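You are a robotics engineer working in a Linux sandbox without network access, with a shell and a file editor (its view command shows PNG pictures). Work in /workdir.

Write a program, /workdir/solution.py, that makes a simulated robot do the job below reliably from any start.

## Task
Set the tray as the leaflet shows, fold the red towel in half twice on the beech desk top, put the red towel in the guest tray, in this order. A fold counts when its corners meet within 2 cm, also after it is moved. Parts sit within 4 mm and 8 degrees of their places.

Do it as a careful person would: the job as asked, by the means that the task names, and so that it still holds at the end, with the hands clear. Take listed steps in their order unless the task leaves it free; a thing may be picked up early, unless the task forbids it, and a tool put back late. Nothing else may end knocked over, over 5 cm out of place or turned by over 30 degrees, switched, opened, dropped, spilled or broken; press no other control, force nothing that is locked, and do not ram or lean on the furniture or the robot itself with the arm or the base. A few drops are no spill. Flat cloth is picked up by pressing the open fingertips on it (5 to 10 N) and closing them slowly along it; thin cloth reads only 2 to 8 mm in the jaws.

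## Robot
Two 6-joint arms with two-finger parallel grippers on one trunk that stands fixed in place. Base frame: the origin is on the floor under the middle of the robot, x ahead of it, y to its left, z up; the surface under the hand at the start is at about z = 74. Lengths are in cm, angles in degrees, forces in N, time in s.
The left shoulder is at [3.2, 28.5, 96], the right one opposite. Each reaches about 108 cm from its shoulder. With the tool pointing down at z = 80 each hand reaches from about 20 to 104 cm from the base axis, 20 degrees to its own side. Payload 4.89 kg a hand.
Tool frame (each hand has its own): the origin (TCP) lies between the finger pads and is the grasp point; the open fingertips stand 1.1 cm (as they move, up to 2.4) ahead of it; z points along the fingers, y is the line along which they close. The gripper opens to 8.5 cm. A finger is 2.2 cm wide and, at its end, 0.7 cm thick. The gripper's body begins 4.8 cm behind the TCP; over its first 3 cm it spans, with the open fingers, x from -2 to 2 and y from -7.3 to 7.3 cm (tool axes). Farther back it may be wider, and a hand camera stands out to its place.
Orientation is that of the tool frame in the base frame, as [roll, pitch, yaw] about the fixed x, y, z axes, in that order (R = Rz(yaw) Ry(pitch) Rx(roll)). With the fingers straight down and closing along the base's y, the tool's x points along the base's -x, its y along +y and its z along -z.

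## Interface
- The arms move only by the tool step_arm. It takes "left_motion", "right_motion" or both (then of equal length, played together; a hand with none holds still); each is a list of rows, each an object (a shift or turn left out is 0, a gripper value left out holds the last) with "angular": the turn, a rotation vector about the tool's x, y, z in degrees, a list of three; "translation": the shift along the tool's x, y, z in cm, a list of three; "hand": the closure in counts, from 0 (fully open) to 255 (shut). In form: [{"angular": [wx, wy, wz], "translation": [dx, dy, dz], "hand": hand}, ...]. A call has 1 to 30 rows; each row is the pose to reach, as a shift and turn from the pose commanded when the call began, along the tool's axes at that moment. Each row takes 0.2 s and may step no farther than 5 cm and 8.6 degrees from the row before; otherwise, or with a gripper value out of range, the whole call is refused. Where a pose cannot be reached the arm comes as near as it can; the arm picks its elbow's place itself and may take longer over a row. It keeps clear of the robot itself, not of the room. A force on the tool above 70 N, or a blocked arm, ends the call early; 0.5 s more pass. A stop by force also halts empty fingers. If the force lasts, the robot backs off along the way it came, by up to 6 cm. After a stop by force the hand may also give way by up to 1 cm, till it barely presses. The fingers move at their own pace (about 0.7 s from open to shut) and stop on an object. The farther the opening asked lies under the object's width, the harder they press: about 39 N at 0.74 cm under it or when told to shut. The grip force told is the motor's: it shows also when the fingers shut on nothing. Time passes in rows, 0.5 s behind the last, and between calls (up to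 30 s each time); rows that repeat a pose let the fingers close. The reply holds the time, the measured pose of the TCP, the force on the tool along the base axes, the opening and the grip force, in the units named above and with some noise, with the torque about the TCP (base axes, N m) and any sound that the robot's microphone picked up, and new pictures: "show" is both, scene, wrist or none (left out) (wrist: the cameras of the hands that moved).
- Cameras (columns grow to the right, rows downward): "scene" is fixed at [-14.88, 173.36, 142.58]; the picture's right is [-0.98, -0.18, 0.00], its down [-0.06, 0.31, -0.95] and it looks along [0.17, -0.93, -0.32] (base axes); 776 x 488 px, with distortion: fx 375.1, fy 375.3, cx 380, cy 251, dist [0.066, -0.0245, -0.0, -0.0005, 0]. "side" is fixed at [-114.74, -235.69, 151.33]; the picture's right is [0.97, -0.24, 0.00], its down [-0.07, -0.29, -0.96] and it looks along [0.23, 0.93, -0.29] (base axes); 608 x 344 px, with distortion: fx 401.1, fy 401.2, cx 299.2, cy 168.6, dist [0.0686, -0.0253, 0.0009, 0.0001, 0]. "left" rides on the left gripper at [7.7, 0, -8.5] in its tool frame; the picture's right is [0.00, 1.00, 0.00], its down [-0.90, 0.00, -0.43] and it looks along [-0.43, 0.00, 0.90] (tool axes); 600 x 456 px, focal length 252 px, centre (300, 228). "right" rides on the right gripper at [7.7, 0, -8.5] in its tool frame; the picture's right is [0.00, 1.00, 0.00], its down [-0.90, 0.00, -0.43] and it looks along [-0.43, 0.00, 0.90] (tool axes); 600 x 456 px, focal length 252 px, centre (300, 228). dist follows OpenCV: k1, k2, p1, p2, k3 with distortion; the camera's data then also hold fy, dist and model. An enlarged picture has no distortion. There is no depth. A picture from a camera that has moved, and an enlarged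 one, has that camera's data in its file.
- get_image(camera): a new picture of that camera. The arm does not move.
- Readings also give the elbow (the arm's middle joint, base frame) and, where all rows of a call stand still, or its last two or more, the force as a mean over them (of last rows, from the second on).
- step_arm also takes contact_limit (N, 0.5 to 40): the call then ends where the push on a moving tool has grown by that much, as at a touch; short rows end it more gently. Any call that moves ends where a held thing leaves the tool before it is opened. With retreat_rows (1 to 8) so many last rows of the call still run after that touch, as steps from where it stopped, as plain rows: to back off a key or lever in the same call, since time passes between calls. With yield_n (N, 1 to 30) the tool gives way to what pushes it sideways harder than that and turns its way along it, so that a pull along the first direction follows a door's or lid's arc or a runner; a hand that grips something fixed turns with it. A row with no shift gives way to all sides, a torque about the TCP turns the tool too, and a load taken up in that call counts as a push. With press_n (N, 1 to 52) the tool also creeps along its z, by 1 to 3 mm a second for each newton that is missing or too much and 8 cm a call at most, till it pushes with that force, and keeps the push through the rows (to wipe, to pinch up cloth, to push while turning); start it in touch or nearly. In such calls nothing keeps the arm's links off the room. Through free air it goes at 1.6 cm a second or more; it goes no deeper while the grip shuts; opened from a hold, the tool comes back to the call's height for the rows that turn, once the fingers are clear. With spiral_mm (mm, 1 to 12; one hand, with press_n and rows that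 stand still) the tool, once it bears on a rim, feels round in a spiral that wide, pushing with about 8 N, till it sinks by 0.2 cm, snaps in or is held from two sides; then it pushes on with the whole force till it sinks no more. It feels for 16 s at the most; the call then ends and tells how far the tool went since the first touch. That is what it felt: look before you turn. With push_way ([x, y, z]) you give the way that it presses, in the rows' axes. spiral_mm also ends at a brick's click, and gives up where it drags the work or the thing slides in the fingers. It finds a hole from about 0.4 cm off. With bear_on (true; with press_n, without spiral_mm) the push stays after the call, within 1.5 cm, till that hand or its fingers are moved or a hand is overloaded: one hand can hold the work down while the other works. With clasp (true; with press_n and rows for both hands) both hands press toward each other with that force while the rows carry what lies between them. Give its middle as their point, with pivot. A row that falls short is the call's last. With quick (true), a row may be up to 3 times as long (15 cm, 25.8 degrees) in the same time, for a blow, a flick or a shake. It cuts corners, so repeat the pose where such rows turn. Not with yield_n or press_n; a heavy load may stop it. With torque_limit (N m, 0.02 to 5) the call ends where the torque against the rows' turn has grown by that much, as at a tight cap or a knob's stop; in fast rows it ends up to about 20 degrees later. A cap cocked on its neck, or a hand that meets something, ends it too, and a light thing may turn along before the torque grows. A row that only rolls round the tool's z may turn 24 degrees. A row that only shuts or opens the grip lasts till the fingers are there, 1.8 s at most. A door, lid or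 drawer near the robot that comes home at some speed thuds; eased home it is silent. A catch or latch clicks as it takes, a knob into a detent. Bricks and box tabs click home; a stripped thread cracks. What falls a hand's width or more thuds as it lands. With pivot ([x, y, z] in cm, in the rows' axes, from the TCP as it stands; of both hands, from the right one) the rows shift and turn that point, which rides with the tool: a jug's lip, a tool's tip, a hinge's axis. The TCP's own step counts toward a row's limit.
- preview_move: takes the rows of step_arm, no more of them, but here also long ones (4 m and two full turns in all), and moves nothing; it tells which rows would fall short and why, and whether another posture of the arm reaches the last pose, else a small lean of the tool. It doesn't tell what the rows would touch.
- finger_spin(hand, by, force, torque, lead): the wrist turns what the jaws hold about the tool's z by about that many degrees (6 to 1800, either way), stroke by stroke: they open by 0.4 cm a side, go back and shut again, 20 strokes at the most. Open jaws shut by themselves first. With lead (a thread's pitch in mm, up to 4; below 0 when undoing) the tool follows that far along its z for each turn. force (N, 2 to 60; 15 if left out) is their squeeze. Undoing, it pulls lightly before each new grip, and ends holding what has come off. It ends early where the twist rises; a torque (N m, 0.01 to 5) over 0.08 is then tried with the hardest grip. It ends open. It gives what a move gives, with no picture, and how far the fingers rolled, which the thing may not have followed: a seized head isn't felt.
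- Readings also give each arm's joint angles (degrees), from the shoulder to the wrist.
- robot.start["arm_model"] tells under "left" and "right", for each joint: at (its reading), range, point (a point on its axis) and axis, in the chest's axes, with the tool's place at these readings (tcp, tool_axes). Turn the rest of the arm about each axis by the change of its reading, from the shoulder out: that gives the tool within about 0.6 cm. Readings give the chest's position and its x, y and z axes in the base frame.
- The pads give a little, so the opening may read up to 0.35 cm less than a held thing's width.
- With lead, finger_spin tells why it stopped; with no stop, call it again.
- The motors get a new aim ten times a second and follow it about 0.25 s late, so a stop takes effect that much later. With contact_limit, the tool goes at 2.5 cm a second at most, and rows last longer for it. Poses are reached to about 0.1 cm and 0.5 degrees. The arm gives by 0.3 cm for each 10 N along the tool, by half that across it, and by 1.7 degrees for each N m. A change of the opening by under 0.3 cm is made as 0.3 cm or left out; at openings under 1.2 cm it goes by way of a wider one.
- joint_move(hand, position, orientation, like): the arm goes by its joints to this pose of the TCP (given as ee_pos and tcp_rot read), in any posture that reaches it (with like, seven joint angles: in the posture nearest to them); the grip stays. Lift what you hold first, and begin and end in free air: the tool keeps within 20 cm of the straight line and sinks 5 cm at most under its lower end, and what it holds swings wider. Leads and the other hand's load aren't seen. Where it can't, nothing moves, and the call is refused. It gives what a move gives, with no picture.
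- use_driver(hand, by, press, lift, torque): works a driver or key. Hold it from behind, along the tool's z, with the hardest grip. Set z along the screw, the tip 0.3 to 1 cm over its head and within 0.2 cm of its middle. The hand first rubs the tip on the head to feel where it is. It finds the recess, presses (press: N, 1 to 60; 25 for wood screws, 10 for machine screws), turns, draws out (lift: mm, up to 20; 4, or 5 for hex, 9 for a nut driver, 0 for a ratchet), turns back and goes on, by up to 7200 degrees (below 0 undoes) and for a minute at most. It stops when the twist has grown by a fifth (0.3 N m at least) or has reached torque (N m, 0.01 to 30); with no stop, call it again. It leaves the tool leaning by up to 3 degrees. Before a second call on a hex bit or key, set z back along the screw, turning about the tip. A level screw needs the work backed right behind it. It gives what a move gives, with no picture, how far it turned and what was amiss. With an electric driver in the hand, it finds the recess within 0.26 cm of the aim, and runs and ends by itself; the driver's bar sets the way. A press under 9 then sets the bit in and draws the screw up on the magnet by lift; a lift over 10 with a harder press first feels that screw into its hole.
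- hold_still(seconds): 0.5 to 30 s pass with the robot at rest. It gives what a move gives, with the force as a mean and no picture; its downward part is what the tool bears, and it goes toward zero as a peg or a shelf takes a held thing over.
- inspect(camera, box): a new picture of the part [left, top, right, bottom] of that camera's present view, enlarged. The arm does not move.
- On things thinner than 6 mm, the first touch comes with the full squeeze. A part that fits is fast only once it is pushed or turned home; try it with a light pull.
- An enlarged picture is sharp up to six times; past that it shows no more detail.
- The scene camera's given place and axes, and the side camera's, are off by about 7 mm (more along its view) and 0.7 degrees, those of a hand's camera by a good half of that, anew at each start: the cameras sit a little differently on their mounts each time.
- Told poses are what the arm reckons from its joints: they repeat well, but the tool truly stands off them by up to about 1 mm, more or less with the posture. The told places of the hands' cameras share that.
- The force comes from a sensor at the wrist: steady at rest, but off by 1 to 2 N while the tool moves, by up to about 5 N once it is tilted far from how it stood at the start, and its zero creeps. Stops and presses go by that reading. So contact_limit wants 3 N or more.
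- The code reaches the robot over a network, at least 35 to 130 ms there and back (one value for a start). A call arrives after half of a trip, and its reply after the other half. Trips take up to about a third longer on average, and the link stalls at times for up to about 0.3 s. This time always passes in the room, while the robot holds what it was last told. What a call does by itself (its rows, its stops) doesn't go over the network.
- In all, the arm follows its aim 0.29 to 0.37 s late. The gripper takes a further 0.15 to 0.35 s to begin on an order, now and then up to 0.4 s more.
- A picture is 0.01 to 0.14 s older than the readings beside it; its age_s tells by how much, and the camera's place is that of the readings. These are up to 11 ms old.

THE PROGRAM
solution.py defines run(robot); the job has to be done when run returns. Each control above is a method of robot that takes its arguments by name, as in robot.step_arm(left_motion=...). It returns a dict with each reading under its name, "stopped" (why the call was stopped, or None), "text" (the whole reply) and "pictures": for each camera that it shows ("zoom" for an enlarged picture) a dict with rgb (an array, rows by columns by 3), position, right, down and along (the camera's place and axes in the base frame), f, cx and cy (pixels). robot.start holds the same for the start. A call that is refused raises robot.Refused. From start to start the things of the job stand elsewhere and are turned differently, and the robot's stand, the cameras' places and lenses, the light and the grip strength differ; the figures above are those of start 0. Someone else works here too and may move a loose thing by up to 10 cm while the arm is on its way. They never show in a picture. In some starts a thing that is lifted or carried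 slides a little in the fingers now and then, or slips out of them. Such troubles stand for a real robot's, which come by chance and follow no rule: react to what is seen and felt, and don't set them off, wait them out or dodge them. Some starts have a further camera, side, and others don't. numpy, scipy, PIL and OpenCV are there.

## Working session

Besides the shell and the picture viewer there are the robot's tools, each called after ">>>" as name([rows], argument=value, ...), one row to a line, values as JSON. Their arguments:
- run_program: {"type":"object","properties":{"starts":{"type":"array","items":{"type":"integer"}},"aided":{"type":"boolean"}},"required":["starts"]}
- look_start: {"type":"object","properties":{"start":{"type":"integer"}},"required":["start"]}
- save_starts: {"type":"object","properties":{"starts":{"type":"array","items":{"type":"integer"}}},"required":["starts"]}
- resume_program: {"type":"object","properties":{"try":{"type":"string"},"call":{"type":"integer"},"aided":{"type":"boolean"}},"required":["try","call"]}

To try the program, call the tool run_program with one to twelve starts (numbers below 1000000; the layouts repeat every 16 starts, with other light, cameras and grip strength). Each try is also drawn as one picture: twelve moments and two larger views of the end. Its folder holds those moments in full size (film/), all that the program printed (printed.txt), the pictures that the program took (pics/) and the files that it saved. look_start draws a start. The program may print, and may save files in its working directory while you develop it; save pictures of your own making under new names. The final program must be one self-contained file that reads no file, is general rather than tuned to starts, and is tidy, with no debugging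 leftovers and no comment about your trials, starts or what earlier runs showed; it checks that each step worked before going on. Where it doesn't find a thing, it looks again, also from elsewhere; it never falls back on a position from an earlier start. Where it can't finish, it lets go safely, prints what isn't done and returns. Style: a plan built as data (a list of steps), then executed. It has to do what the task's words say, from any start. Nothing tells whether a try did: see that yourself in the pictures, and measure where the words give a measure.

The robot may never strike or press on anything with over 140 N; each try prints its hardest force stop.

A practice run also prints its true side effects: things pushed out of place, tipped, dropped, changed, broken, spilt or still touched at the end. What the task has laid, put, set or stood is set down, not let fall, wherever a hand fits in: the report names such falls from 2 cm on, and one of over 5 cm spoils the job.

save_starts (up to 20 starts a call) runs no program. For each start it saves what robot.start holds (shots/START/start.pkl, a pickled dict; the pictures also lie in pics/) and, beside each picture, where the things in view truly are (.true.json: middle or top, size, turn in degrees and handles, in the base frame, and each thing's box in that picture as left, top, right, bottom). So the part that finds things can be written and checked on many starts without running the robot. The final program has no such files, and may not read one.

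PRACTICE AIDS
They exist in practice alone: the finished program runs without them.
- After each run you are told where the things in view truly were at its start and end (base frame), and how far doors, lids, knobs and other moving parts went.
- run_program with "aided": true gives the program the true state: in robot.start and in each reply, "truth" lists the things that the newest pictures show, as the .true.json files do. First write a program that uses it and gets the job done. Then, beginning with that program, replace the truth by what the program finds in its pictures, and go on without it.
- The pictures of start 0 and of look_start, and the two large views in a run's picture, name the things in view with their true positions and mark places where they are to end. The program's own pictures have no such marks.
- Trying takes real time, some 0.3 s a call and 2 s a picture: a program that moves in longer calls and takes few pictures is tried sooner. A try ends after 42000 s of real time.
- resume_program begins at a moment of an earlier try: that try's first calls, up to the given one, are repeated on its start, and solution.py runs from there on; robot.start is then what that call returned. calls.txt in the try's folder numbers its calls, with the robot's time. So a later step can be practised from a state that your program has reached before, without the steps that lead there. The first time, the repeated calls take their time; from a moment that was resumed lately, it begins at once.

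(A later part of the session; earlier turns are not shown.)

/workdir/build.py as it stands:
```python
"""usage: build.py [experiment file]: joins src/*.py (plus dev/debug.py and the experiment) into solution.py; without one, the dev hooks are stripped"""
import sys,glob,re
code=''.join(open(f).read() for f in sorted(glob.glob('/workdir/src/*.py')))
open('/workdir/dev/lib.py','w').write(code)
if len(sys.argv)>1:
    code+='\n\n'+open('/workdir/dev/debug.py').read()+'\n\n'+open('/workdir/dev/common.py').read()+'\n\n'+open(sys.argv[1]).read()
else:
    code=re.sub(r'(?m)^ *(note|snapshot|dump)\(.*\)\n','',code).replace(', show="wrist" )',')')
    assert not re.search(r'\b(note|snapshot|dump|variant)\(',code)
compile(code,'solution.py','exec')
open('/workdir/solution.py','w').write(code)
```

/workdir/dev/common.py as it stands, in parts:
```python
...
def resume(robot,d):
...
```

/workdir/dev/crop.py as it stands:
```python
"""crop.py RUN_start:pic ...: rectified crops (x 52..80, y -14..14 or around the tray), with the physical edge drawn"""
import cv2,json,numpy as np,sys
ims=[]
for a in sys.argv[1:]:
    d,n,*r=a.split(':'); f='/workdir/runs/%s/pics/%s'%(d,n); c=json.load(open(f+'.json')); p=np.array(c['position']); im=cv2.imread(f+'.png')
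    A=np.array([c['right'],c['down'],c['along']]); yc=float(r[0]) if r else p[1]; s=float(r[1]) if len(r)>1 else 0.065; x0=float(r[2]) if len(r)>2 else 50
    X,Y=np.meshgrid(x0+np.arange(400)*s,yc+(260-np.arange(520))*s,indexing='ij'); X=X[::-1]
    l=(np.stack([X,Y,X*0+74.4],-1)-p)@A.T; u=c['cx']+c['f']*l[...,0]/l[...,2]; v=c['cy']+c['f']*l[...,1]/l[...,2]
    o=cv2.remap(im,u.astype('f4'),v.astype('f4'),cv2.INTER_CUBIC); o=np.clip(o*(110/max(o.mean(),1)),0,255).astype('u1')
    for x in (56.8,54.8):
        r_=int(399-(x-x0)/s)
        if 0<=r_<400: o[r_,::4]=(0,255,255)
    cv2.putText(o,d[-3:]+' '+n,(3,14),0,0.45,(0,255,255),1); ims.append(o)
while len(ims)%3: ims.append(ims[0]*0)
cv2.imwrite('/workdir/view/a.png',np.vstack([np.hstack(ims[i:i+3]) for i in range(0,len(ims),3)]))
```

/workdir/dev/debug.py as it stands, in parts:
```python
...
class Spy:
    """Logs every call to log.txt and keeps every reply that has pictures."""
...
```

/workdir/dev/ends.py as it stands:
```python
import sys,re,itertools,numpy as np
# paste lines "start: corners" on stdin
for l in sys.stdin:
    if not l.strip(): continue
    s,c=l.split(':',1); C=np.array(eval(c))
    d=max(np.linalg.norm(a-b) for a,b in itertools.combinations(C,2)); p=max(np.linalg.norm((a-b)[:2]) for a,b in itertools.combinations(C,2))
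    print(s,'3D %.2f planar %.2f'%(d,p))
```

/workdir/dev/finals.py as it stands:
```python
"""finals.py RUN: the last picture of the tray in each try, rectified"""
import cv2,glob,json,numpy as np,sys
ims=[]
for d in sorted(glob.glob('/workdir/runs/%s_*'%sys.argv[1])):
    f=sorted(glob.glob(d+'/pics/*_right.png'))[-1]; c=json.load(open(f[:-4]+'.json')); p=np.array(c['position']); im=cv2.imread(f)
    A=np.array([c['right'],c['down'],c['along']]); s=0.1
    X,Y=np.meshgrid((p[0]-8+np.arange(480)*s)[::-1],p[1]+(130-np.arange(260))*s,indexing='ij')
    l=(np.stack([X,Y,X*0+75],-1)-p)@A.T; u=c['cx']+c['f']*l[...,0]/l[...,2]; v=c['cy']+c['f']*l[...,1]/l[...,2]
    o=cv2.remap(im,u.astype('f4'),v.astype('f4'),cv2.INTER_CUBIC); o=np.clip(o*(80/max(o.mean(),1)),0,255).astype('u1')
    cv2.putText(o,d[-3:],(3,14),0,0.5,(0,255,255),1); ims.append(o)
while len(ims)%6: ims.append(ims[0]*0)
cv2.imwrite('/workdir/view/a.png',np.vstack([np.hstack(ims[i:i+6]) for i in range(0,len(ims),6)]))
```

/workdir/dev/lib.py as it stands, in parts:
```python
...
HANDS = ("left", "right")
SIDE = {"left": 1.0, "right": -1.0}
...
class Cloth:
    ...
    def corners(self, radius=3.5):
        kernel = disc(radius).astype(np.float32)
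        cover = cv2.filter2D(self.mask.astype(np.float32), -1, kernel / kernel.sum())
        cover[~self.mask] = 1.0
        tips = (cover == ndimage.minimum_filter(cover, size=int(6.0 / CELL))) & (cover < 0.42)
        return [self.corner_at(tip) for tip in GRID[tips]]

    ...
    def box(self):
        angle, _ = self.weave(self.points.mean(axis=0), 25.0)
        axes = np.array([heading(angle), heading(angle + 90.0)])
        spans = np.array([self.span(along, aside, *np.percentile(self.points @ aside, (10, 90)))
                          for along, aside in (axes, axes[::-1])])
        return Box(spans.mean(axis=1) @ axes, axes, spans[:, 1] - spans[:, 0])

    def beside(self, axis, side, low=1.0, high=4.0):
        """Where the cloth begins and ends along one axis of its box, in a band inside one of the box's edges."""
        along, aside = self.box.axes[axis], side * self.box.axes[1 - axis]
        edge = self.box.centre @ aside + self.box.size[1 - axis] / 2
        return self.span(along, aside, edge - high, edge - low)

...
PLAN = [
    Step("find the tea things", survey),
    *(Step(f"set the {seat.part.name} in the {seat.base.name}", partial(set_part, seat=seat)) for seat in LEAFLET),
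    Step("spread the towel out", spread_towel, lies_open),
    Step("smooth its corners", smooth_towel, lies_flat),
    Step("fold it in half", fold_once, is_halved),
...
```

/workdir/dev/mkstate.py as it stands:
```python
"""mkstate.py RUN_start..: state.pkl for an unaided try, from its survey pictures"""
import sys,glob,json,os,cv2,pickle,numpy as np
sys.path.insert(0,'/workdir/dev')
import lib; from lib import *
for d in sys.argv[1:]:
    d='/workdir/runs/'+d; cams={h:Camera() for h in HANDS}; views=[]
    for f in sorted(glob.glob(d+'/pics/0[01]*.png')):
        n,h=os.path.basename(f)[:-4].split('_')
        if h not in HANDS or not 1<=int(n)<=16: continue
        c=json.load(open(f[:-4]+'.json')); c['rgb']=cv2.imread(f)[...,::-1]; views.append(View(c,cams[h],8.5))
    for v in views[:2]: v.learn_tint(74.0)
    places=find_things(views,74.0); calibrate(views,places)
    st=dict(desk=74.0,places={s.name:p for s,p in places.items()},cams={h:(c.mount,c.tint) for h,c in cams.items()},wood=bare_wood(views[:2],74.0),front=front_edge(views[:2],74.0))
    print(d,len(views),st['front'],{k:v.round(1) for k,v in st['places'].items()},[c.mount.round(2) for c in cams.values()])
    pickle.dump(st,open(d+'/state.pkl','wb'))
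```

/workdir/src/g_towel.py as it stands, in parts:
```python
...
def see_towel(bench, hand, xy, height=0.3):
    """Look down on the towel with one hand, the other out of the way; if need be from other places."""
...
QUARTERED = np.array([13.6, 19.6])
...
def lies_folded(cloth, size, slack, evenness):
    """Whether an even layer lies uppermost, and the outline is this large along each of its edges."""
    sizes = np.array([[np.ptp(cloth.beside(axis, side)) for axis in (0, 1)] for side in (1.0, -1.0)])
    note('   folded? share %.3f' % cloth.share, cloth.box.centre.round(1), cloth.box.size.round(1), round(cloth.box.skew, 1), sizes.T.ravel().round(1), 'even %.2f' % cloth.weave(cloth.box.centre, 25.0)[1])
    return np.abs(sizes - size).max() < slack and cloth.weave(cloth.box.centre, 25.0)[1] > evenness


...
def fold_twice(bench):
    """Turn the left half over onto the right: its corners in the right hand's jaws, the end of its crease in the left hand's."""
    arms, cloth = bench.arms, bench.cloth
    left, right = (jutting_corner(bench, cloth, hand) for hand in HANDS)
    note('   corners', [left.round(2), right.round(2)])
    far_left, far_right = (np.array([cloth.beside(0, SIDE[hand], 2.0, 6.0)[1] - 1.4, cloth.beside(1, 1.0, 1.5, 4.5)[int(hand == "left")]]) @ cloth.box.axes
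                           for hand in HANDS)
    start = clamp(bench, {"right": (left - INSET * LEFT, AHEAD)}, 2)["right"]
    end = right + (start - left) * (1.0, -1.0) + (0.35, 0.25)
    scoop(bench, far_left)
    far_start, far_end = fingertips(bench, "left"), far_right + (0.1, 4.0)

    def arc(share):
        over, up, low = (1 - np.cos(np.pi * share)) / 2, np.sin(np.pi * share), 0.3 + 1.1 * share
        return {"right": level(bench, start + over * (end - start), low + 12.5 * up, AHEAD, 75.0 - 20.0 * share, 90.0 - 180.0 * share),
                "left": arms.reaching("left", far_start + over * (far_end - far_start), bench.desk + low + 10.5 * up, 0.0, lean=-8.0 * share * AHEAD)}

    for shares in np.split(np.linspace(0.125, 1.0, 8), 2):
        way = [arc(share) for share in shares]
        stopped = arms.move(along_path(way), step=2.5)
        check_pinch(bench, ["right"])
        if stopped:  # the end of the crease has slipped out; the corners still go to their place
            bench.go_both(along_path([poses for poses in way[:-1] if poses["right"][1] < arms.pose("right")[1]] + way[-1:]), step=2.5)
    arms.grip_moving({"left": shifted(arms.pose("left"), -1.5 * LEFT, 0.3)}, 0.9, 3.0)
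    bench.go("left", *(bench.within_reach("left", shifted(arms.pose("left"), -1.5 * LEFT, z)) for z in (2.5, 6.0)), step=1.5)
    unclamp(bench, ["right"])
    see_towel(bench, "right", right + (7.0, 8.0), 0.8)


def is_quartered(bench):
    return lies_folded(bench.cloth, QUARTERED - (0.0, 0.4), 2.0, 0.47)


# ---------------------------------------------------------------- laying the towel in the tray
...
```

>>> run_program(starts=[241,242,243,244,245,246,247,248,249,250,251,252])

```text
start 241: the program ran to its end; ended at 507 s after 187 calls; force stops 0; side effects: none; picture: runs/086_start241/film.png
truly, at the start (base frame, cm): clay cup middle [71.5, -27.1, 77.6], turned 155.0 degrees; tea strainer middle [82.7, -26.6, 76.4], turned -173.0 degrees; clay lid middle [64.7, -17.9, 75.5], turned 22.0 degrees; sugar pot middle [87.7, -17.8, 76.8], turned -62.0 degrees; red towel middle [80.9, 11.9, 75.8], its own corners [[72.4, 11.2, 75.2], [78.4, 2.6, 74.1], [93.9, 21.8, 74.1], [77.5, 28.7, 74.1]], 42% lying open; beech desk top top [87.8, -11.0, 74.0], turned -90.0 degrees; guest tray top [74.0, -45.5, 74.5], turned -90.0 degrees; guest tray middle [79.6, -45.5, 75.0], turned -90.0 degrees
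truly, at the end (base frame, cm): clay cup middle [92.2, -50.0, 78.1], turned 155.0 degrees; tea strainer middle [92.1, -50.0, 80.1], turned -173.0 degrees; clay lid middle [92.2, -50.0, 83.4], turned 22.0 degrees; sugar pot middle [92.1, -40.5, 77.3], turned -56.0 degrees; red towel middle [74.3, -45.4, 75.3], its own corners [[64.0, -40.1, 74.7], [64.4, -39.2, 74.6], [64.2, -39.7, 75.4], [64.6, -39.7, 74.9]], 26% lying open; beech desk top top [87.8, -11.0, 74.0], turned -90.0 degrees; guest tray top [74.0, -45.5, 74.5], turned -90.0 degrees; guest tray middle [79.6, -45.5, 75.0], turned -90.0 degrees

start 242: the program ran to its end; ended at 895 s after 336 calls; force stops 0; side effects: none; picture: runs/086_start242/film.png
truly, at the start (base frame, cm): clay cup middle [92.0, -15.7, 77.6], turned 84.0 degrees; tea strainer middle [73.7, -0.6, 76.4], turned 70.0 degrees; clay lid middle [74.0, -18.0, 75.5], turned 50.0 degrees; sugar pot middle [88.1, -7.6, 76.8], turned 123.0 degrees; red towel middle [75.7, 28.5, 75.7], its own corners [[67.7, 24.6, 74.1], [75.7, 18.7, 74.1], [79.2, 41.4, 74.1], [66.3, 33.5, 74.1]], 32% lying open; beech desk top top [87.8, -1.0, 74.0], turned -90.0 degrees; guest tray top [74.0, -35.5, 74.5], turned -90.0 degrees; guest tray middle [79.6, -35.5, 75.0], turned -90.0 degrees
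truly, at the end (base frame, cm): clay cup middle [92.2, -39.9, 78.1], turned 95.0 degrees; tea strainer middle [92.2, -39.9, 80.1], turned 74.0 degrees; clay lid middle [92.1, -39.9, 83.4], turned 50.0 degrees; sugar pot middle [92.1, -30.4, 77.3], turned 127.0 degrees; red towel middle [74.2, -35.5, 75.2], its own corners [[64.7, -29.2, 75.6], [64.4, -29.6, 75.7], [64.6, -29.7, 75.8], [64.8, -29.6, 76.3]], 24% lying open; beech desk top top [87.8, -1.0, 74.0], turned -90.0 degrees; guest tray top [74.0, -35.5, 74.5], turned -90.0 degrees; guest tray middle [79.6, -35.5, 75.0], turned -90.0 degrees
setback in 'spread the towel out': the hands were stopped: stopped in row 3 (left hand): the held thing left the tool; the commanded pose is now the measured one
setback in 'lay it in the tray': the jaws did not close on all layers of the towel
setback in 'lay it in the tray': the towel does not lie as it should

start 243: the program ran to its end; ended at 634 s after 232 calls; force stops 0; side effects: none; picture: runs/086_start243/film.png
truly, at the start (base frame, cm): clay cup middle [82.2, -17.9, 77.6], turned -1.0 degrees; tea strainer middle [72.3, -5.4, 76.4], turned -6.0 degrees; clay lid middle [65.8, -24.4, 75.5], turned 88.0 degrees; sugar pot middle [87.5, -24.9, 76.8], turned 178.0 degrees; red towel middle [78.2, 27.7, 75.8], its own corners [[70.7, 29.1, 74.1], [73.6, 19.3, 74.1], [90.2, 36.5, 74.1], [80.0, 42.7, 74.2]], 33% lying open; beech desk top top [87.8, -6.0, 74.0], turned -90.0 degrees; guest tray top [74.0, -40.5, 74.5], turned -90.0 degrees; guest tray middle [79.6, -40.5, 75.0], turned -90.0 degrees; guest tray leaflet middle [104.3, 5.0, 87.3], turned -82.0 degrees
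truly, at the end (base frame, cm): clay cup middle [92.1, -45.0, 78.1], turned -1.0 degrees; tea strainer middle [92.1, -44.9, 80.1], turned -6.0 degrees; clay lid middle [92.2, -44.9, 83.4], turned 88.0 degrees; sugar pot middle [92.0, -35.4, 77.3], turned -177.0 degrees; red towel middle [73.7, -40.8, 75.2], its own corners [[63.9, -34.9, 74.7], [64.0, -34.7, 74.6], [64.2, -34.4, 75.2], [64.0, -34.4, 75.0]], 25% lying open; beech desk top top [87.8, -6.0, 74.0], turned -90.0 degrees; guest tray top [74.0, -40.5, 74.5], turned -90.0 degrees; guest tray middle [79.6, -40.5, 75.0], turned -90.0 degrees

start 244: the program ran to its end; ended at 423 s after 165 calls; force stops 0; side effects: none; picture: runs/086_start244/film.png
truly, at the start (base frame, cm): clay cup middle [89.7, -16.5, 77.6], turned 9.0 degrees; tea strainer middle [76.1, -21.8, 76.4], turned -131.0 degrees; clay lid middle [64.5, -9.8, 75.5], turned 168.0 degrees; sugar pot middle [78.2, -13.1, 76.8], turned -149.0 degrees; red towel middle [78.2, 17.1, 75.7], its own corners [[71.7, 15.3, 74.1], [76.5, 7.4, 74.1], [88.9, 26.3, 74.1], [73.6, 33.4, 74.1]], 36% lying open; beech desk top top [87.8, -6.0, 74.0], turned -90.0 degrees; guest tray top [74.0, -40.5, 74.5], turned -90.0 degrees; guest tray middle [79.6, -40.5, 75.0], turned -90.0 degrees
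truly, at the end (base frame, cm): clay cup middle [92.1, -45.0, 78.1], turned 9.0 degrees; tea strainer middle [92.1, -45.0, 80.1], turned -151.0 degrees; clay lid middle [92.1, -45.0, 83.4], turned 168.0 degrees; sugar pot middle [92.0, -35.5, 77.3], turned -145.0 degrees; red towel middle [73.7, -40.5, 75.2], its own corners [[63.8, -34.9, 74.8], [64.0, -34.4, 74.6], [64.0, -34.6, 75.1], [63.9, -34.8, 74.9]], 25% lying open; beech desk top top [87.8, -6.0, 74.0], turned -90.0 degrees; guest tray top [74.0, -40.5, 74.5], turned -90.0 degrees; guest tray middle [79.6, -40.5, 75.0], turned -90.0 degrees

start 245: the program ran to its end; ended at 644 s after 226 calls; force stops 0; side effects: none; picture: runs/086_start245/film.png
truly, at the start (base frame, cm): clay cup middle [84.5, -23.9, 77.6], turned -34.0 degrees; tea strainer middle [74.6, -9.5, 76.4], turned -85.0 degrees; clay lid middle [71.9, -18.8, 75.5], turned 94.0 degrees; sugar pot middle [83.0, -13.6, 76.8], turned 22.0 degrees; red towel middle [81.9, 25.1, 75.9], its own corners [[73.5, 22.8, 74.1], [80.5, 15.5, 74.1], [90.8, 37.2, 74.1], [75.0, 34.7, 75.5]], 31% lying open; beech desk top top [87.8, -6.0, 74.0], turned -90.0 degrees; guest tray top [74.0, -40.5, 74.5], turned -90.0 degrees; guest tray middle [79.6, -40.5, 75.0], turned -90.0 degrees
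truly, at the end (base frame, cm): clay cup middle [92.1, -45.0, 78.1], turned -23.0 degrees; tea strainer middle [92.0, -44.9, 80.1], turned -80.0 degrees; clay lid middle [92.1, -44.8, 83.4], turned 94.0 degrees; sugar pot middle [92.1, -35.4, 77.3], turned 27.0 degrees; red towel middle [73.6, -40.4, 75.4], its own corners [[63.4, -34.9, 74.6], [63.7, -35.0, 74.8], [63.4, -35.1, 74.9], [64.1, -34.5, 75.3]], 25% lying open; beech desk top top [87.8, -6.0, 74.0], turned -90.0 degrees; guest tray top [74.0, -40.5, 74.5], turned -90.0 degrees; guest tray middle [79.6, -40.5, 75.0], turned -90.0 degrees
setback in 'spread the towel out': the towel is not in the right hand

start 246: the program ran to its end; ended at 507 s after 180 calls; force stops 0; side effects: none; picture: runs/086_start246/film.png
truly, at the start (base frame, cm): clay cup middle [89.5, -15.3, 77.6], turned 175.0 degrees; tea strainer middle [89.2, -4.9, 76.4], turned 32.0 degrees; clay lid middle [69.2, -18.0, 75.5], turned -125.0 degrees; sugar pot middle [79.1, -23.5, 76.8], turned -153.0 degrees; red towel middle [81.5, 23.8, 75.7], its own corners [[74.1, 16.4, 74.1], [84.9, 15.6, 74.1], [86.3, 40.3, 74.1], [69.9, 29.3, 74.1]], 37% lying open; beech desk top top [92.8, -6.0, 74.0], turned -90.0 degrees; guest tray top [79.0, -40.5, 74.5], turned -90.0 degrees; guest tray middle [84.6, -40.5, 75.0], turned -90.0 degrees
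truly, at the end (base frame, cm): clay cup middle [97.1, -45.0, 78.1], turned -155.0 degrees; tea strainer middle [97.1, -45.1, 80.1], turned 32.0 degrees; clay lid middle [97.1, -45.1, 83.4], turned -125.0 degrees; sugar pot middle [97.0, -35.5, 77.3], turned -148.0 degrees; red towel middle [79.6, -40.2, 75.3], its own corners [[69.7, -34.9, 74.8], [69.7, -34.5, 74.7], [69.7, -34.5, 75.3], [69.5, -34.9, 75.0]], 25% lying open; beech desk top top [92.8, -6.0, 74.0], turned -90.0 degrees; guest tray top [79.0, -40.5, 74.5], turned -90.0 degrees; guest tray middle [84.6, -40.5, 75.0], turned -90.0 degrees

start 247: the program ran to its end; ended at 471 s after 171 calls; force stops 0; side effects: none; picture: runs/086_start247/film.png
truly, at the start (base frame, cm): clay cup middle [77.9, -9.0, 77.6], turned 172.0 degrees; tea strainer middle [74.5, 1.7, 76.4], turned -169.0 degrees; clay lid middle [67.6, -20.4, 75.5], turned 95.0 degrees; sugar pot middle [86.2, -10.3, 76.8], turned 37.0 degrees; red towel middle [77.7, 31.7, 75.9], its own corners [[68.5, 29.3, 74.4], [75.3, 21.2, 74.1], [89.0, 43.5, 74.1], [72.0, 47.5, 74.1]], 37% lying open; beech desk top top [87.8, -1.0, 74.0], turned -90.0 degrees; guest tray top [74.0, -35.5, 74.5], turned -90.0 degrees; guest tray middle [79.6, -35.5, 75.0], turned -90.0 degrees
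truly, at the end (base frame, cm): clay cup middle [92.0, -39.8, 78.1], turned 172.0 degrees; tea strainer middle [92.0, -39.7, 80.1], turned -169.0 degrees; clay lid middle [92.0, -39.7, 83.4], turned 95.0 degrees; sugar pot middle [92.1, -30.5, 77.3], turned 44.0 degrees; red towel middle [73.8, -35.6, 75.2], its own corners [[63.6, -30.2, 74.7], [63.5, -30.6, 74.6], [64.3, -29.8, 75.2], [64.4, -29.8, 74.9]], 25% lying open; beech desk top top [87.8, -1.0, 74.0], turned -90.0 degrees; guest tray top [73.9, -35.5, 74.5], turned -90.0 degrees; guest tray middle [79.5, -35.4, 75.0], turned -90.0 degrees

start 248: the program ran to its end; ended at 519 s after 194 calls; force stops 0; side effects: none; picture: runs/086_start248/film.png
truly, at the start (base frame, cm): clay cup middle [91.0, -14.1, 77.6], turned 164.0 degrees; tea strainer middle [88.6, -4.6, 76.4], turned 30.0 degrees; clay lid middle [71.3, -16.0, 75.5], turned 136.0 degrees; sugar pot middle [73.3, 1.9, 76.8], turned 103.0 degrees; red towel middle [74.4, 28.1, 75.7], its own corners [[67.5, 28.3, 74.1], [70.7, 19.8, 74.1], [87.4, 37.3, 74.1], [75.8, 44.7, 74.1]], 36% lying open; beech desk top top [87.8, -1.0, 74.0], turned -90.0 degrees; guest tray top [74.0, -35.5, 74.5], turned -90.0 degrees; guest tray middle [79.6, -35.5, 75.0], turned -90.0 degrees
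truly, at the end (base frame, cm): clay cup middle [92.1, -39.9, 78.1], turned -176.0 degrees; tea strainer middle [92.1, -39.9, 80.1], turned 30.0 degrees; clay lid middle [92.2, -39.8, 83.4], turned 136.0 degrees; sugar pot middle [92.1, -30.4, 77.3], turned 108.0 degrees; red towel middle [74.2, -35.2, 75.1], its own corners [[64.6, -29.4, 75.3], [64.5, -29.5, 75.6], [64.2, -29.4, 74.6], [64.3, -29.4, 74.8]], 25% lying open; beech desk top top [87.8, -1.0, 74.0], turned -90.0 degrees; guest tray top [74.0, -35.5, 74.5], turned -90.0 degrees; guest tray middle [79.6, -35.5, 75.0], turned -90.0 degrees

start 249: the program ran to its end; ended at 425 s after 161 calls; force stops 0; side effects: none; picture: runs/086_start249/film.png
truly, at the start (base frame, cm): clay cup middle [91.6, -14.2, 77.6], turned 56.0 degrees; tea strainer middle [82.6, -15.1, 76.4], turned -84.0 degrees; clay lid middle [78.0, -4.6, 75.5], turned -129.0 degrees; sugar pot middle [77.2, -24.0, 76.8], turned -35.0 degrees; red towel middle [81.0, 28.9, 75.7], its own corners [[74.4, 28.2, 74.1], [77.7, 18.9, 74.1], [90.4, 40.5, 74.1], [75.4, 32.6, 74.9]], 30% lying open; beech desk top top [87.8, -6.0, 74.0], turned -90.0 degrees; guest tray top [74.0, -40.5, 74.5], turned -90.0 degrees; guest tray middle [79.6, -40.5, 75.0], turned -90.0 degrees
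truly, at the end (base frame, cm): clay cup middle [92.1, -45.0, 78.1], turned 56.0 degrees; tea strainer middle [92.1, -45.0, 80.1], turned -83.0 degrees; clay lid middle [92.1, -45.0, 83.4], turned -129.0 degrees; sugar pot middle [92.0, -35.5, 77.3], turned -30.0 degrees; red towel middle [73.7, -40.5, 75.2], its own corners [[64.1, -34.2, 74.9], [63.9, -34.8, 74.6], [63.9, -34.3, 75.1], [63.8, -34.5, 75.0]], 25% lying open; beech desk top top [87.8, -6.0, 74.0], turned -90.0 degrees; guest tray top [74.0, -40.5, 74.5], turned -90.0 degrees; guest tray middle [79.6, -40.5, 75.0], turned -90.0 degrees

start 250: the program ran to its end; ended at 460 s after 180 calls; force stops 0; side effects: none; picture: runs/086_start250/film.png
truly, at the start (base frame, cm): clay cup middle [79.5, -14.2, 77.6], turned -123.0 degrees; tea strainer middle [90.8, -11.9, 76.4], turned -154.0 degrees; clay lid middle [67.1, -9.8, 75.5], turned 21.0 degrees; sugar pot middle [75.7, -23.7, 76.8], turned 76.0 degrees; red towel middle [81.2, 21.5, 75.9], its own corners [[73.9, 20.5, 74.2], [78.0, 11.7, 74.1], [95.3, 33.2, 74.1], [76.6, 25.1, 74.6]], 32% lying open; beech desk top top [87.8, -6.0, 74.0], turned -90.0 degrees; guest tray top [74.0, -40.5, 74.5], turned -90.0 degrees; guest tray middle [79.6, -40.5, 75.0], turned -90.0 degrees
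truly, at the end (base frame, cm): clay cup middle [92.1, -44.9, 78.1], turned -123.0 degrees; tea strainer middle [92.1, -45.0, 80.1], turned -148.0 degrees; clay lid middle [92.2, -45.0, 83.4], turned 16.0 degrees; sugar pot middle [92.1, -35.4, 77.3], turned 81.0 degrees; red towel middle [73.9, -40.4, 75.1], its own corners [[64.0, -35.2, 74.8], [63.9, -34.4, 74.6], [64.3, -34.0, 75.2], [64.3, -34.5, 74.9]], 26% lying open; beech desk top top [87.8, -6.0, 74.0], turned -90.0 degrees; guest tray top [74.0, -40.5, 74.5], turned -90.0 degrees; guest tray middle [79.6, -40.5, 75.0], turned -90.0 degrees

start 251: the program ran to its end; ended at 565 s after 211 calls; force stops 0; side effects: none; picture: runs/086_start251/film.png
truly, at the start (base frame, cm): clay cup middle [89.7, -11.2, 77.6], turned -20.0 degrees; tea strainer middle [78.2, -8.1, 76.4], turned -60.0 degrees; clay lid middle [66.5, -16.9, 75.5], turned -71.0 degrees; sugar pot middle [65.6, -7.8, 76.8], turned 142.0 degrees; red towel middle [77.0, 30.9, 75.8], its own corners [[67.4, 29.2, 74.1], [77.1, 22.4, 74.1], [82.1, 42.1, 74.1], [67.9, 35.4, 75.8]], 29% lying open; beech desk top top [87.8, -1.0, 74.0], turned -90.0 degrees; guest tray top [74.0, -35.5, 74.5], turned -90.0 degrees; guest tray middle [79.6, -35.5, 75.0], turned -90.0 degrees
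truly, at the end (base frame, cm): clay cup middle [92.1, -40.0, 78.1], turned -20.0 degrees; tea strainer middle [92.1, -40.1, 80.1], turned -57.0 degrees; clay lid middle [92.1, -40.0, 83.4], turned -31.0 degrees; sugar pot middle [92.0, -30.6, 77.3], turned 147.0 degrees; red towel middle [73.7, -35.8, 75.2], its own corners [[64.2, -28.6, 75.3], [64.1, -30.0, 75.6], [64.3, -29.9, 75.7], [64.3, -29.6, 75.8]], 25% lying open; beech desk top top [87.8, -1.0, 74.0], turned -90.0 degrees; guest tray top [74.0, -35.5, 74.5], turned -90.0 degrees; guest tray middle [79.6, -35.5, 75.0], turned -90.0 degrees

start 252: the program ran to its end; ended at 622 s after 236 calls; force stops 0; side effects: none; picture: runs/086_start252/film.png
truly, at the start (base frame, cm): clay cup middle [82.0, -17.0, 77.6], turned -37.0 degrees; tea strainer middle [90.6, -7.4, 76.4], turned -94.0 degrees; clay lid middle [72.0, -10.8, 75.5], turned 74.0 degrees; sugar pot middle [64.0, -23.5, 76.8], turned -155.0 degrees; red towel middle [78.2, 21.3, 76.1], its own corners [[72.0, 18.8, 74.1], [78.0, 11.3, 74.1], [82.8, 35.0, 74.1], [69.2, 23.8, 74.1]], 29% lying open; beech desk top top [87.8, -6.0, 74.0], turned -90.0 degrees; guest tray top [74.0, -40.5, 74.5], turned -90.0 degrees; guest tray middle [79.6, -40.5, 75.0], turned -90.0 degrees
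truly, at the end (base frame, cm): clay cup middle [92.2, -44.9, 78.1], turned -34.0 degrees; tea strainer middle [92.1, -44.9, 80.1], turned -94.0 degrees; clay lid middle [92.2, -44.9, 83.4], turned 74.0 degrees; sugar pot middle [92.2, -35.4, 77.3], turned -148.0 degrees; red towel middle [74.2, -40.0, 75.0], its own corners [[63.8, -33.2, 75.2], [63.8, -33.5, 74.6], [65.1, -34.9, 74.8], [65.0, -34.5, 74.6]], 28% lying open; beech desk top top [87.8, -6.0, 74.0], turned -90.0 degrees; guest tray top [74.0, -40.5, 74.5], turned -90.0 degrees; guest tray middle [79.6, -40.5, 75.0], turned -90.0 degrees
```

```bash
cd /workdir && python dev/ends.py <<'E'
241:[[64.0, -40.1, 74.7], [64.4, -39.2, 74.6], [64.2, -39.7, 75.4], [64.6, -39.7, 74.9]]
242:[[64.7, -29.2, 75.6], [64.4, -29.6, 75.7], [64.6, -29.7, 75.8], [64.8, -29.6, 76.3]]
243:[[63.9, -34.9, 74.7], [64.0, -34.7, 74.6], [64.2, -34.4, 75.2], [64.0, -34.4, 75.0]]
244:[[63.8, -34.9, 74.8], [64.0, -34.4, 74.6], [64.0, -34.6, 75.1], [63.9, -34.8, 74.9]]
245:[[63.4, -34.9, 74.6], [63.7, -35.0, 74.8], [63.4, -35.1, 74.9], [64.1, -34.5, 75.3]]
246:[[69.7, -34.9, 74.8], [69.7, -34.5, 74.7], [69.7, -34.5, 75.3], [69.5, -34.9, 75.0]]
247:[[63.6, -30.2, 74.7], [63.5, -30.6, 74.6], [64.3, -29.8, 75.2], [64.4, -29.8, 74.9]]
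248:[[64.6, -29.4, 75.3], [64.5, -29.5, 75.6], [64.2, -29.4, 74.6], [64.3, -29.4, 74.8]]
249:[[64.1, -34.2, 74.9], [63.9, -34.8, 74.6], [63.9, -34.3, 75.1], [63.8, -34.5, 75.0]]
250:[[64.0, -35.2, 74.8], [63.9, -34.4, 74.6], [64.3, -34.0, 75.2], [64.3, -34.5, 74.9]]
251:[[64.2, -28.6, 75.3], [64.1, -30.0, 75.6], [64.3, -29.9, 75.7], [64.3, -29.6, 75.8]]
252:[[63.8, -33.2, 75.2], [63.8, -33.5, 74.6], [65.1, -34.9, 74.8], [65.0, -34.5, 74.6]]
E
python dev/finals.py 086; python dev/packs.py $(cd runs; ls -d 085_* 086_*)
```

```text
241 3D 0.99 planar 0.98
242 3D 0.81 planar 0.51
243 3D 0.77 planar 0.58
244 3D 0.57 planar 0.54
245 3D 1.07 planar 0.92
246 3D 0.64 planar 0.45
247 3D 1.28 planar 1.20
248 3D 1.05 planar 0.40
249 3D 0.71 planar 0.63
250 3D 1.30 planar 1.24
251 3D 1.44 planar 1.40
252 3D 2.18 planar 2.14
229 173 l c[ 5.1 10.5] s[13.6 39.5] k0.8 far 11.7 12.0 | 194 r c[4.6 0.5] s[13.7 19.3] k2.1 far 11.2 11.9 | 211 r c[ 17.2 -41. ] s[19.5 14.5] k-0.4 far 27.2 27.0
230 164 l c[ 5.1 10.5] s[13.6 39.6] k2.4 far 11.2 12.0 | 185 r c[5.2 0.2] s[13.7 19.1] k4.1 far 11.8 12.2 | 202 r c[ 17.5 -41.1] s[19.9 14.1] k1.4 far 27.7 27.2
231 156 l c[ 4.7 10.4] s[13.5 39.3] k-0.1 far 11.2 11.5 | 177 r c[4.5 0. ] s[14.  19.4] k1.3 far 11.4 11.7 | 194 r c[ 18.1 -36. ] s[19.3 14.4] k3.2 far 27.7 27.7
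232 169 l c[ 5.  10.7] s[13.5 39.4] k1.1 far 11.2 11.9 | 190 r c[4.6 0.4] s[13.4 19. ] k2.5 far 10.9 11.7 | 207 r c[ 16.9 -36.1] s[19.6 13.9] k1.7 far 26.7 26.7
233 230 l c[ 4.8 10.4] s[13.2 39.2] k0.1 far 11.5 11.5 | 250 r c[3.9 0.8] s[13.6 19.1] k1.6 far 10.5 11.0 | 267 r c[ 17.1 -40.4] s[19.4 14.3] k4.0 far 26.5 27.0
234 217 l c[ 4.8 10.4] s[13.  39.3] k-0.6 far 11.2 11.2 | 238 r c[4.  0.4] s[13.8 19.2] k1.3 far 10.7 11.0 | 254 r c[ 17.4 -41.1] s[19.  14.3] k2.8 far 26.7 27.0
235 244 l c[ 4.9 10.7] s[13.1 39.3] k0.6 far 11.5 11.2 | 264 r c[4.1 0.9] s[13.7 19.5] k2.3 far 10.7 11.3 | 280 r c[ 17.2 -36. ] s[20.  14.1] k0.4 far 27.2 27.4
236 237 l c[ 4.7 10.1] s[13.5 39.3] k0.1 far 11.5 11.5 | 257 r c[4.3 0.2] s[13.7 19.5] k3.9 far 10.8 11.5 | 273 r c[ 18.  -41.3] s[19.5 14.5] k0.3 far 27.7 27.2
237 185 l c[ 4.7 10.5] s[13.5 39. ] k0.1 far 11.5 11.5 | 207 r c[4.2 0.7] s[13.2 19. ] k3.3 far 10.5 11.2 | 223 r c[ 17.5 -35.8] s[19.1 13.9] k4.3 far 26.6 27.2
238 193 l c[ 4.8 10.1] s[13.1 39.2] k-0.6 far 11.5 11.2 | 214 r c[4.3 0.2] s[13.8 19.3] k2.4 far 11.0 11.2 | 230 r c[ 17.7 -41. ] s[19.4 14.5] k3.0 far 27.2 27.5
239 166 l c[ 5.  10.6] s[13.5 39.3] k-0.0 far 11.5 11.7 | 187 r c[4.5 0.3] s[13.5 19.2] k1.8 far 11.0 11.7 | 203 r c[ 17.3 -30.9] s[19.3 13.9] k3.3 far 26.9 27.0
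240 261 l c[ 4.7 10.9] s[13.5 39.2] k0.2 far 11.2 11.2 | 287 r c[4.  1.3] s[13.4 19.4] k4.2 far 10.0 11.4 | 303 r c[ 17.5 -40.8] s[19.6 13.9] k-1.0 far 27.5 27.0
241 189 l c[ 4.8 10.5] s[13.7 39.5] k0.4 far 11.7 11.5 | 212 r c[ 4.5 -0. ] s[13.3 18.6] k3.3 far 10.8 11.5 | 229 r c[ 17.8 -45.6] s[19.9 13.9] k5.4 far 27.4 27.8
242 353 l c[ 4.8 10.4] s[13.2 39.3] k0.1 far 11.5 11.2 | 373 r c[4.1 0.5] s[13.6 19.4] k3.4 far 10.6 11.2 | 389 r c[ 17.8 -36. ] s[19.3 14.5] k1.0 far 27.5 27.2
243 241 l c[ 4.8 10.4] s[13.3 39.3] k0.5 far 11.5 11.5 | 261 r c[4.7 0.7] s[13.6 19.5] k-0.8 far 11.7 11.5 | 278 r c[ 17.2 -41. ] s[19.8 13.9] k1.3 far 27.0 27.0
244 166 l c[ 5.1 10.7] s[13.4 39.4] k1.3 far 11.4 12.0 | 187 r c[4.9 0.6] s[13.4 19.2] k2.7 far 11.2 11.9 | 204 r c[ 17.3 -40.9] s[19.3 13.7] k2.1 far 27.0 26.7
245 236 l c[ 4.6 10.5] s[13.3 39. ] k-0.3 far 11.1 11.2 | 256 r c[4.1 0.7] s[13.8 19.2] k2.1 far 10.7 11.3 | 272 r c[ 17.  -40.5] s[19.1 14.2] k2.3 far 26.4 26.5
246 184 l c[ 4.7 10.6] s[13.5 39.2] k0.3 far 11.2 11.2 | 205 r c[4.  0.3] s[13.4 19.4] k3.9 far 10.4 11.2 | 222 r c[ 18.3 -40.7] s[19.6 14. ] k4.5 far 27.9 28.2
247 174 l c[ 5.  10.4] s[13.3 39.2] k0.7 far 11.2 11.8 | 195 r c[4.2 0.5] s[13.5 19.3] k3.4 far 10.5 11.5 | 212 r c[ 17.1 -35.7] s[19.2 14.1] k3.1 far 26.5 27.0
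248 199 l c[ 4.9 10.6] s[13.5 39.3] k-0.1 far 11.5 11.5 | 220 r c[4.7 0.2] s[13.5 19. ] k0.5 far 11.5 11.2 | 236 r c[ 17.9 -35.7] s[19.5 14.1] k3.1 far 27.3 27.9
249 160 l c[ 4.8 10.6] s[13.3 39.2] k0.2 far 11.2 11.7 | 181 r c[4.4 0.5] s[13.5 19.1] k3.1 far 10.8 11.7 | 198 r c[ 17.2 -40.9] s[19.5 14. ] k1.3 far 26.9 26.7
250 168 l c[ 4.9 11.2] s[13.6 39.4] k1.3 far 11.0 12.0 | 202 r c[4.2 1.5] s[13.9 19.2] k6.0 far 10.0 12.0 | 219 r c[ 17.4 -40.5] s[19.6 13.9] k3.2 far 26.9 27.4
251 217 l c[ 5.1 10.5] s[13.7 39.4] k1.8 far 11.4 12.0 | 239 r c[5.2 0.5] s[14.  19.4] k2.2 far 12.0 12.2 | 255 r c[ 17.1 -36.3] s[19.2 14.5] k0.4 far 27.0 26.5
252 229 l c[ 5.1 11. ] s[13.5 39.5] k-0.3 far 11.7 11.5 | 266 r c[ 4.2 -0.4] s[14.6 19.7] k-5.7 far 11.6 11.2 | 282 r c[ 17.3 -39.9] s[20.3 15.2] k0.6 far 27.4 27.5
```

View /workdir/view/a.png

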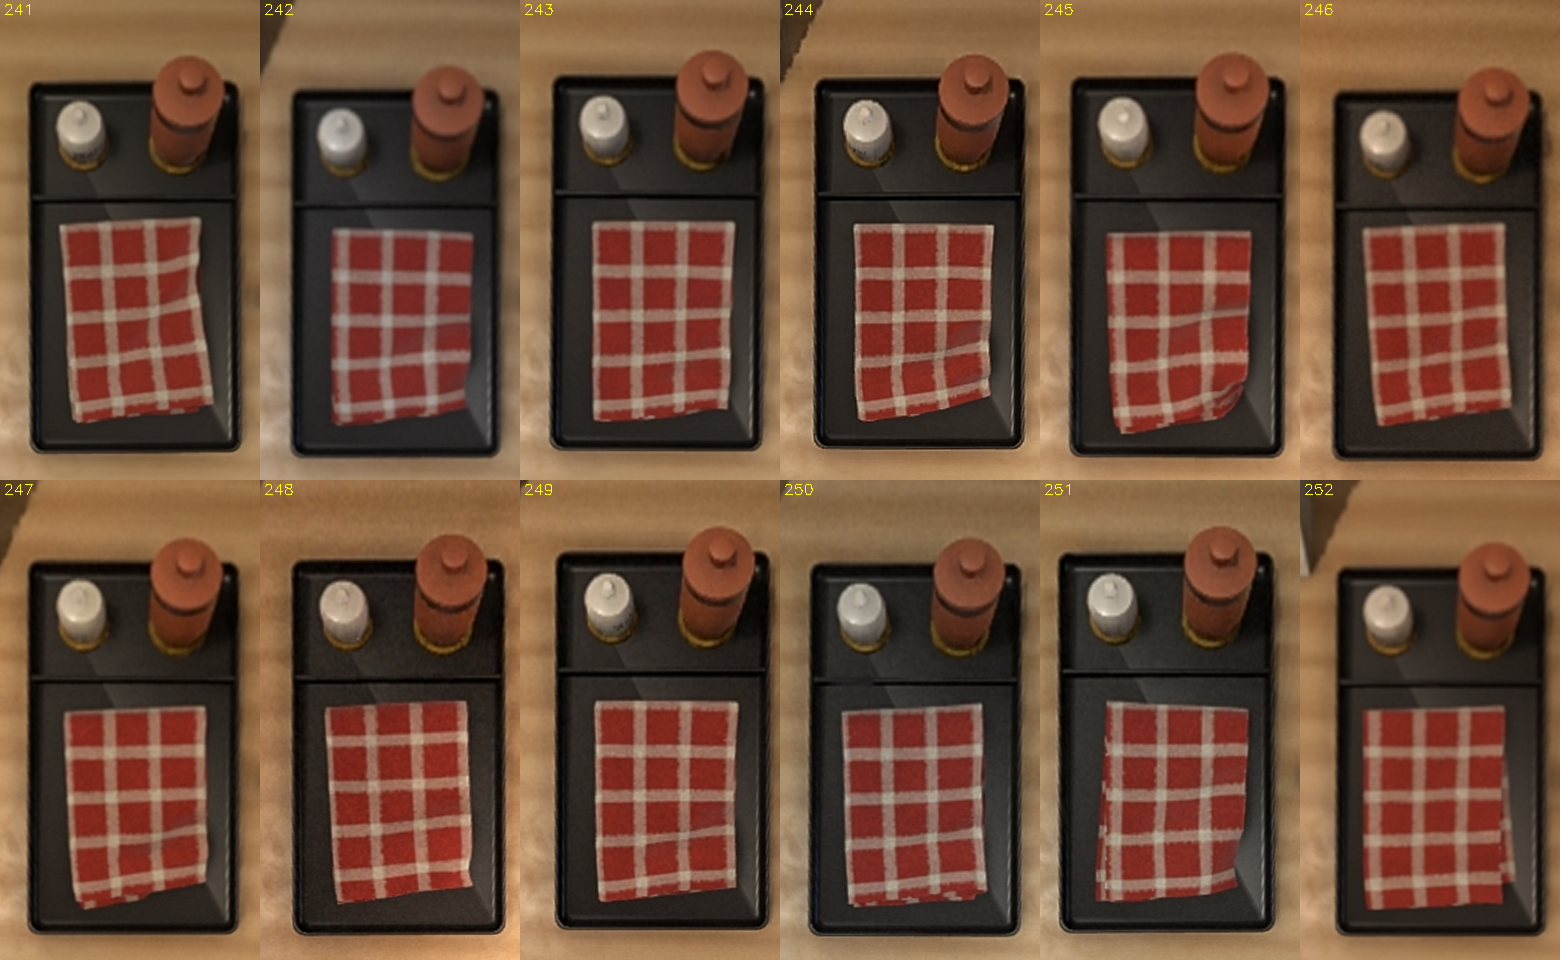

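```bash
cd /workdir && ls runs/086_start252/pics | grep png | awk -F_ '$1>=225' | tr '\n' ' '; python - <<'E'
import sys
for s in (252,250,242):
    L=[l.split() for l in open('/workdir/runs/086_start%d/calls.txt'%s) if l.strip()]
    t=[float(l[1]) for l in L if l[0].isdigit()]
    d=[round(b-a,1) for a,b in zip(t,t[1:])]
    print('\n',s,len(t),' '.join(('[%.1f]'%x if x>5.6 else '%.1f'%x) for x in d[-46:]))
E
python dev/crop.py 086_start252:229_left:10:0.09:48 086_start252:266_right:0:0.06:50 086_start250:202_right:0:0.06:50 081_start222:267_right:0:0.06:50 075_start213:292_right:0:0.06:50 086_start249:181_right:0:0.06:50
```

```text
225_left.png 225_right.png 229_left.png 229_right.png 239_left.png 246_left.png 254_left.png 266_left.png 266_right.png 282_left.png 282_right.png 
 252 236 1.7 1.2 2.7 2.0 1.7 2.8 1.6 1.4 2.1 [5.8] 2.1 1.3 1.8 1.5 1.5 2.0 [5.9] 2.1 1.2 1.9 1.5 1.5 2.0 [5.9] 3.4 3.5 1.7 1.8 1.9 2.8 3.9 4.9 1.3 2.3 1.6 1.3 1.8 2.1 1.6 1.5 4.9 3.9 4.0 1.9 2.8 2.9

 250 180 4.9 1.3 2.4 1.1 1.2 2.7 2.1 1.4 2.9 1.5 2.0 2.1 2.1 1.2 1.9 1.5 2.1 2.0 2.1 1.2 1.9 1.5 2.1 [5.8] 3.5 3.5 1.6 1.9 1.9 2.8 3.9 5.1 1.3 2.2 1.7 1.3 1.8 2.1 1.6 1.7 4.1 4.0 4.3 1.8 2.9 2.9

 242 336 1.3 1.8 2.1 1.5 2.4 3.1 4.2 2.2 3.6 1.9 3.0 3.5 5.0 1.3 2.5 1.2 1.3 2.8 2.1 [5.9] 3.0 1.7 2.2 [5.9] 3.5 3.6 1.7 1.9 2.0 2.9 4.8 5.3 1.4 2.3 1.8 1.3 1.9 2.2 1.7 1.5 3.9 4.0 4.3 1.9 3.0 2.9
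```

View /workdir/view/a.png

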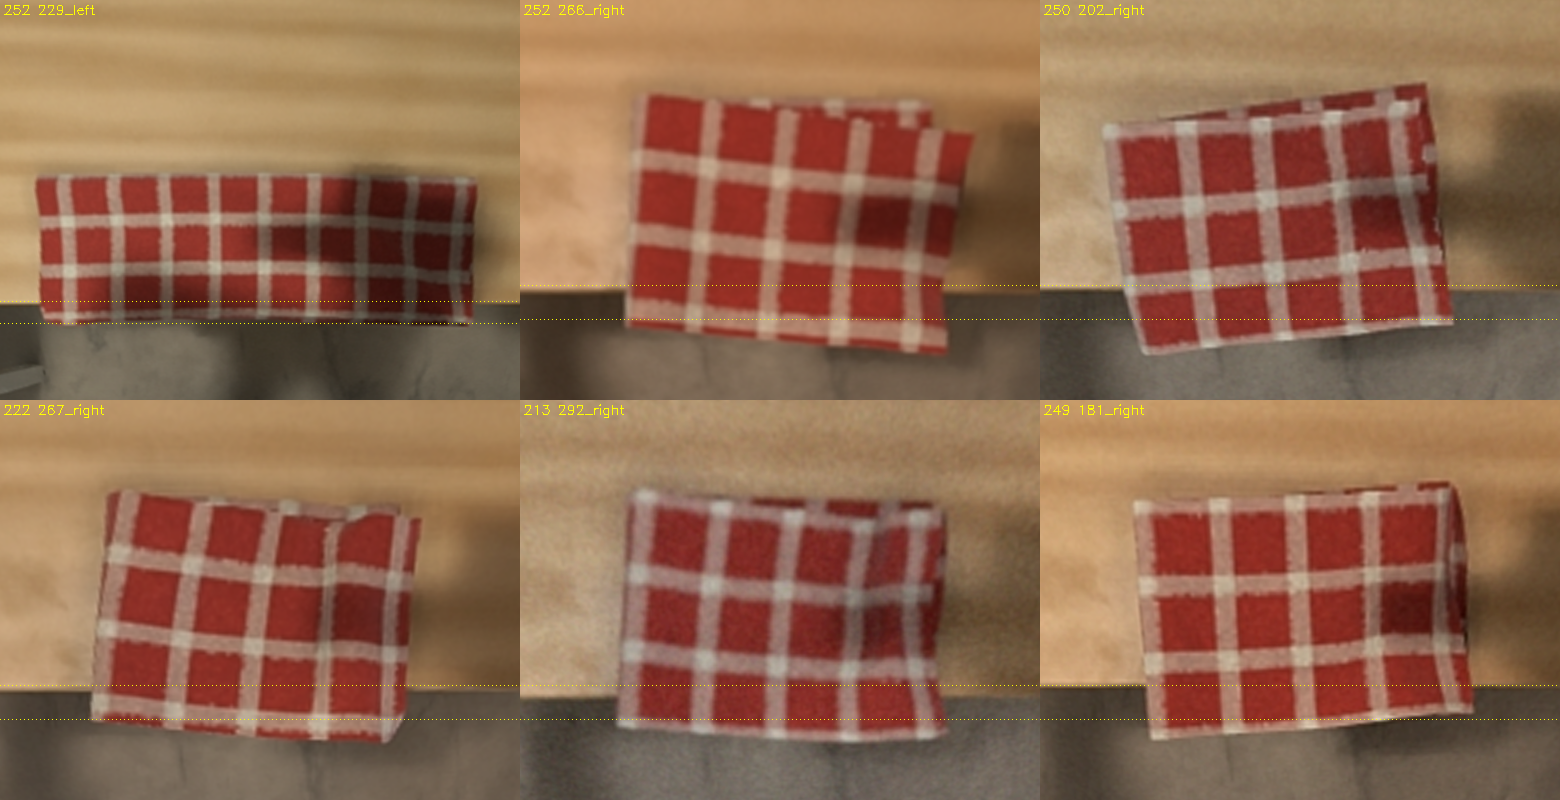

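```bash
cd /workdir && grep -l "setback in 'fold it in half again'" runs/0[5-8]*/printed.txt | while read f; do echo "$f: $(grep -c setback $f) setbacks; $(grep 'fold it in half again' $f | head -2 | cut -c1-110 | tr '\n' '|') $(grep 'not done' $f)"; done; python - <<'E'
p='/workdir/src/g_towel.py'; s=open(p).read()
old='''def is_quartered(bench):
    return lies_folded(bench.cloth, QUARTERED - (0.0, 0.4), 2.0, 0.47)
'''
new='''def is_quartered(bench):
    """Whether the halves lie on each other.  An upper half that has swung toward the robot overshoots the lower corners."""
    return lies_folded(bench.cloth, QUARTERED - (0.0, 0.4), 2.0, 0.47) and bench.cloth.box.skew > -2.5
'''
assert old in s; s=s.replace(old,new)
old='''    far_left, far_right = (np.array([cloth.beside(0, SIDE[hand], 2.0, 6.0)[1] - 1.4, cloth.beside(1, 1.0, 1.5, 4.5)[int(hand == "left")]]) @ cloth.box.axes
                           for hand in HANDS)
'''
new='''    creases = (cloth.beside(0, SIDE[hand], 2.0, 6.0)[1] for hand in HANDS)
    far_left, far_right = (np.array([x - 1.4, y]) @ cloth.box.axes for x, y in zip(creases, cloth.beside(1, 1.0, 1.5, 4.5)[::-1]))
'''
assert old in s; s=s.replace(old,new)
open(p,'w').write(s)
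E
cat > dev/e_redo.py <<'E'
_run=run
def run(robot):
    global PLAN, Bench
    robot=Spy(robot); bench=resume(robot,'/workdir/runs/086_start252'); bench.folded=True; bench.turns=1
    def look(b): see_towel(b,"right",np.array([b.front+5.0,0.0]),0.8)
    full=list(PLAN); k=len(full)-2; first=[True]
    def once(b):
        if first.pop() if first else False: look(b)
        else: fold_twice(b)
    def skip(step):
        return replace(step,action=lambda b: None if first else step.action(b),holds=step.holds and (lambda b: True if first else step.holds(b)))
    PLAN[:]=[skip(s) for s in full[:k]]+[replace(full[k],action=once),full[-1]]
    Bench=lambda r: bench
    _run(robot)
E
python build.py dev/e_redo.py; sed -n '218,224p' runs/086_start252/calls.txt
```

```text
runs/052_start64/printed.txt: 1 setbacks; setback in 'fold it in half again': the towel does not lie as it should| 
runs/052_start66/printed.txt: 1 setbacks; setback in 'fold it in half again': the towel does not lie as it should| 
runs/052_start70/printed.txt: 1 setbacks; setback in 'fold it in half again': the towel does not lie as it should| 
runs/052_start79/printed.txt: 1 setbacks; setback in 'fold it in half again': the towel does not lie as it should| 
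runs/053_start95/printed.txt: 4 setbacks; setback in 'fold it in half again': the jaws did not close on all layers of the towel|setback in 'fold it in half again': the jaws did not close on all layers of the towel| not done: fold it in half again; lay it in the tray
runs/058_start114/printed.txt: 1 setbacks; setback in 'fold it in half again': the hands were stopped: stopped in row 10 (left hand): the held thing left| 
runs/059_start125/printed.txt: 3 setbacks; setback in 'fold it in half again': the towel does not lie as it should| 
runs/060_start137/printed.txt: 4 setbacks; setback in 'fold it in half again': the towel does not lie as it should| 
runs/060_start141/printed.txt: 4 setbacks; setback in 'fold it in half again': the jaws did not close on all layers of the towel| 
runs/060_start143/printed.txt: 4 setbacks; setback in 'fold it in half again': the towel does not lie as it should|setback in 'fold it in half again': the towel does not lie as it should| 
runs/061_start158/printed.txt: 3 setbacks; setback in 'fold it in half again': the towel does not lie as it should| 
runs/063_start179/printed.txt: 2 setbacks; setback in 'fold it in half again': the left hand does not get both layers|setback in 'fold it in half again': the left hand does not get both layers| 
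runs/064_start191/printed.txt: 3 setbacks; setback in 'fold it in half again': the hands were stopped: stopped in row 14 (left hand): the held thing left| 
runs/064_start195/printed.txt: 5 setbacks; setback in 'fold it in half again': the towel does not lie as it should|setback in 'fold it in half again': the towel is not in the left hand| 
218 574.7 s step_arm
219 576.6 s step_arm
220 579.4 s step_arm
221 583.3 s step_arm
222 588.2 s step_arm
223 589.5 s step_arm
224 591.8 s step_arm
```

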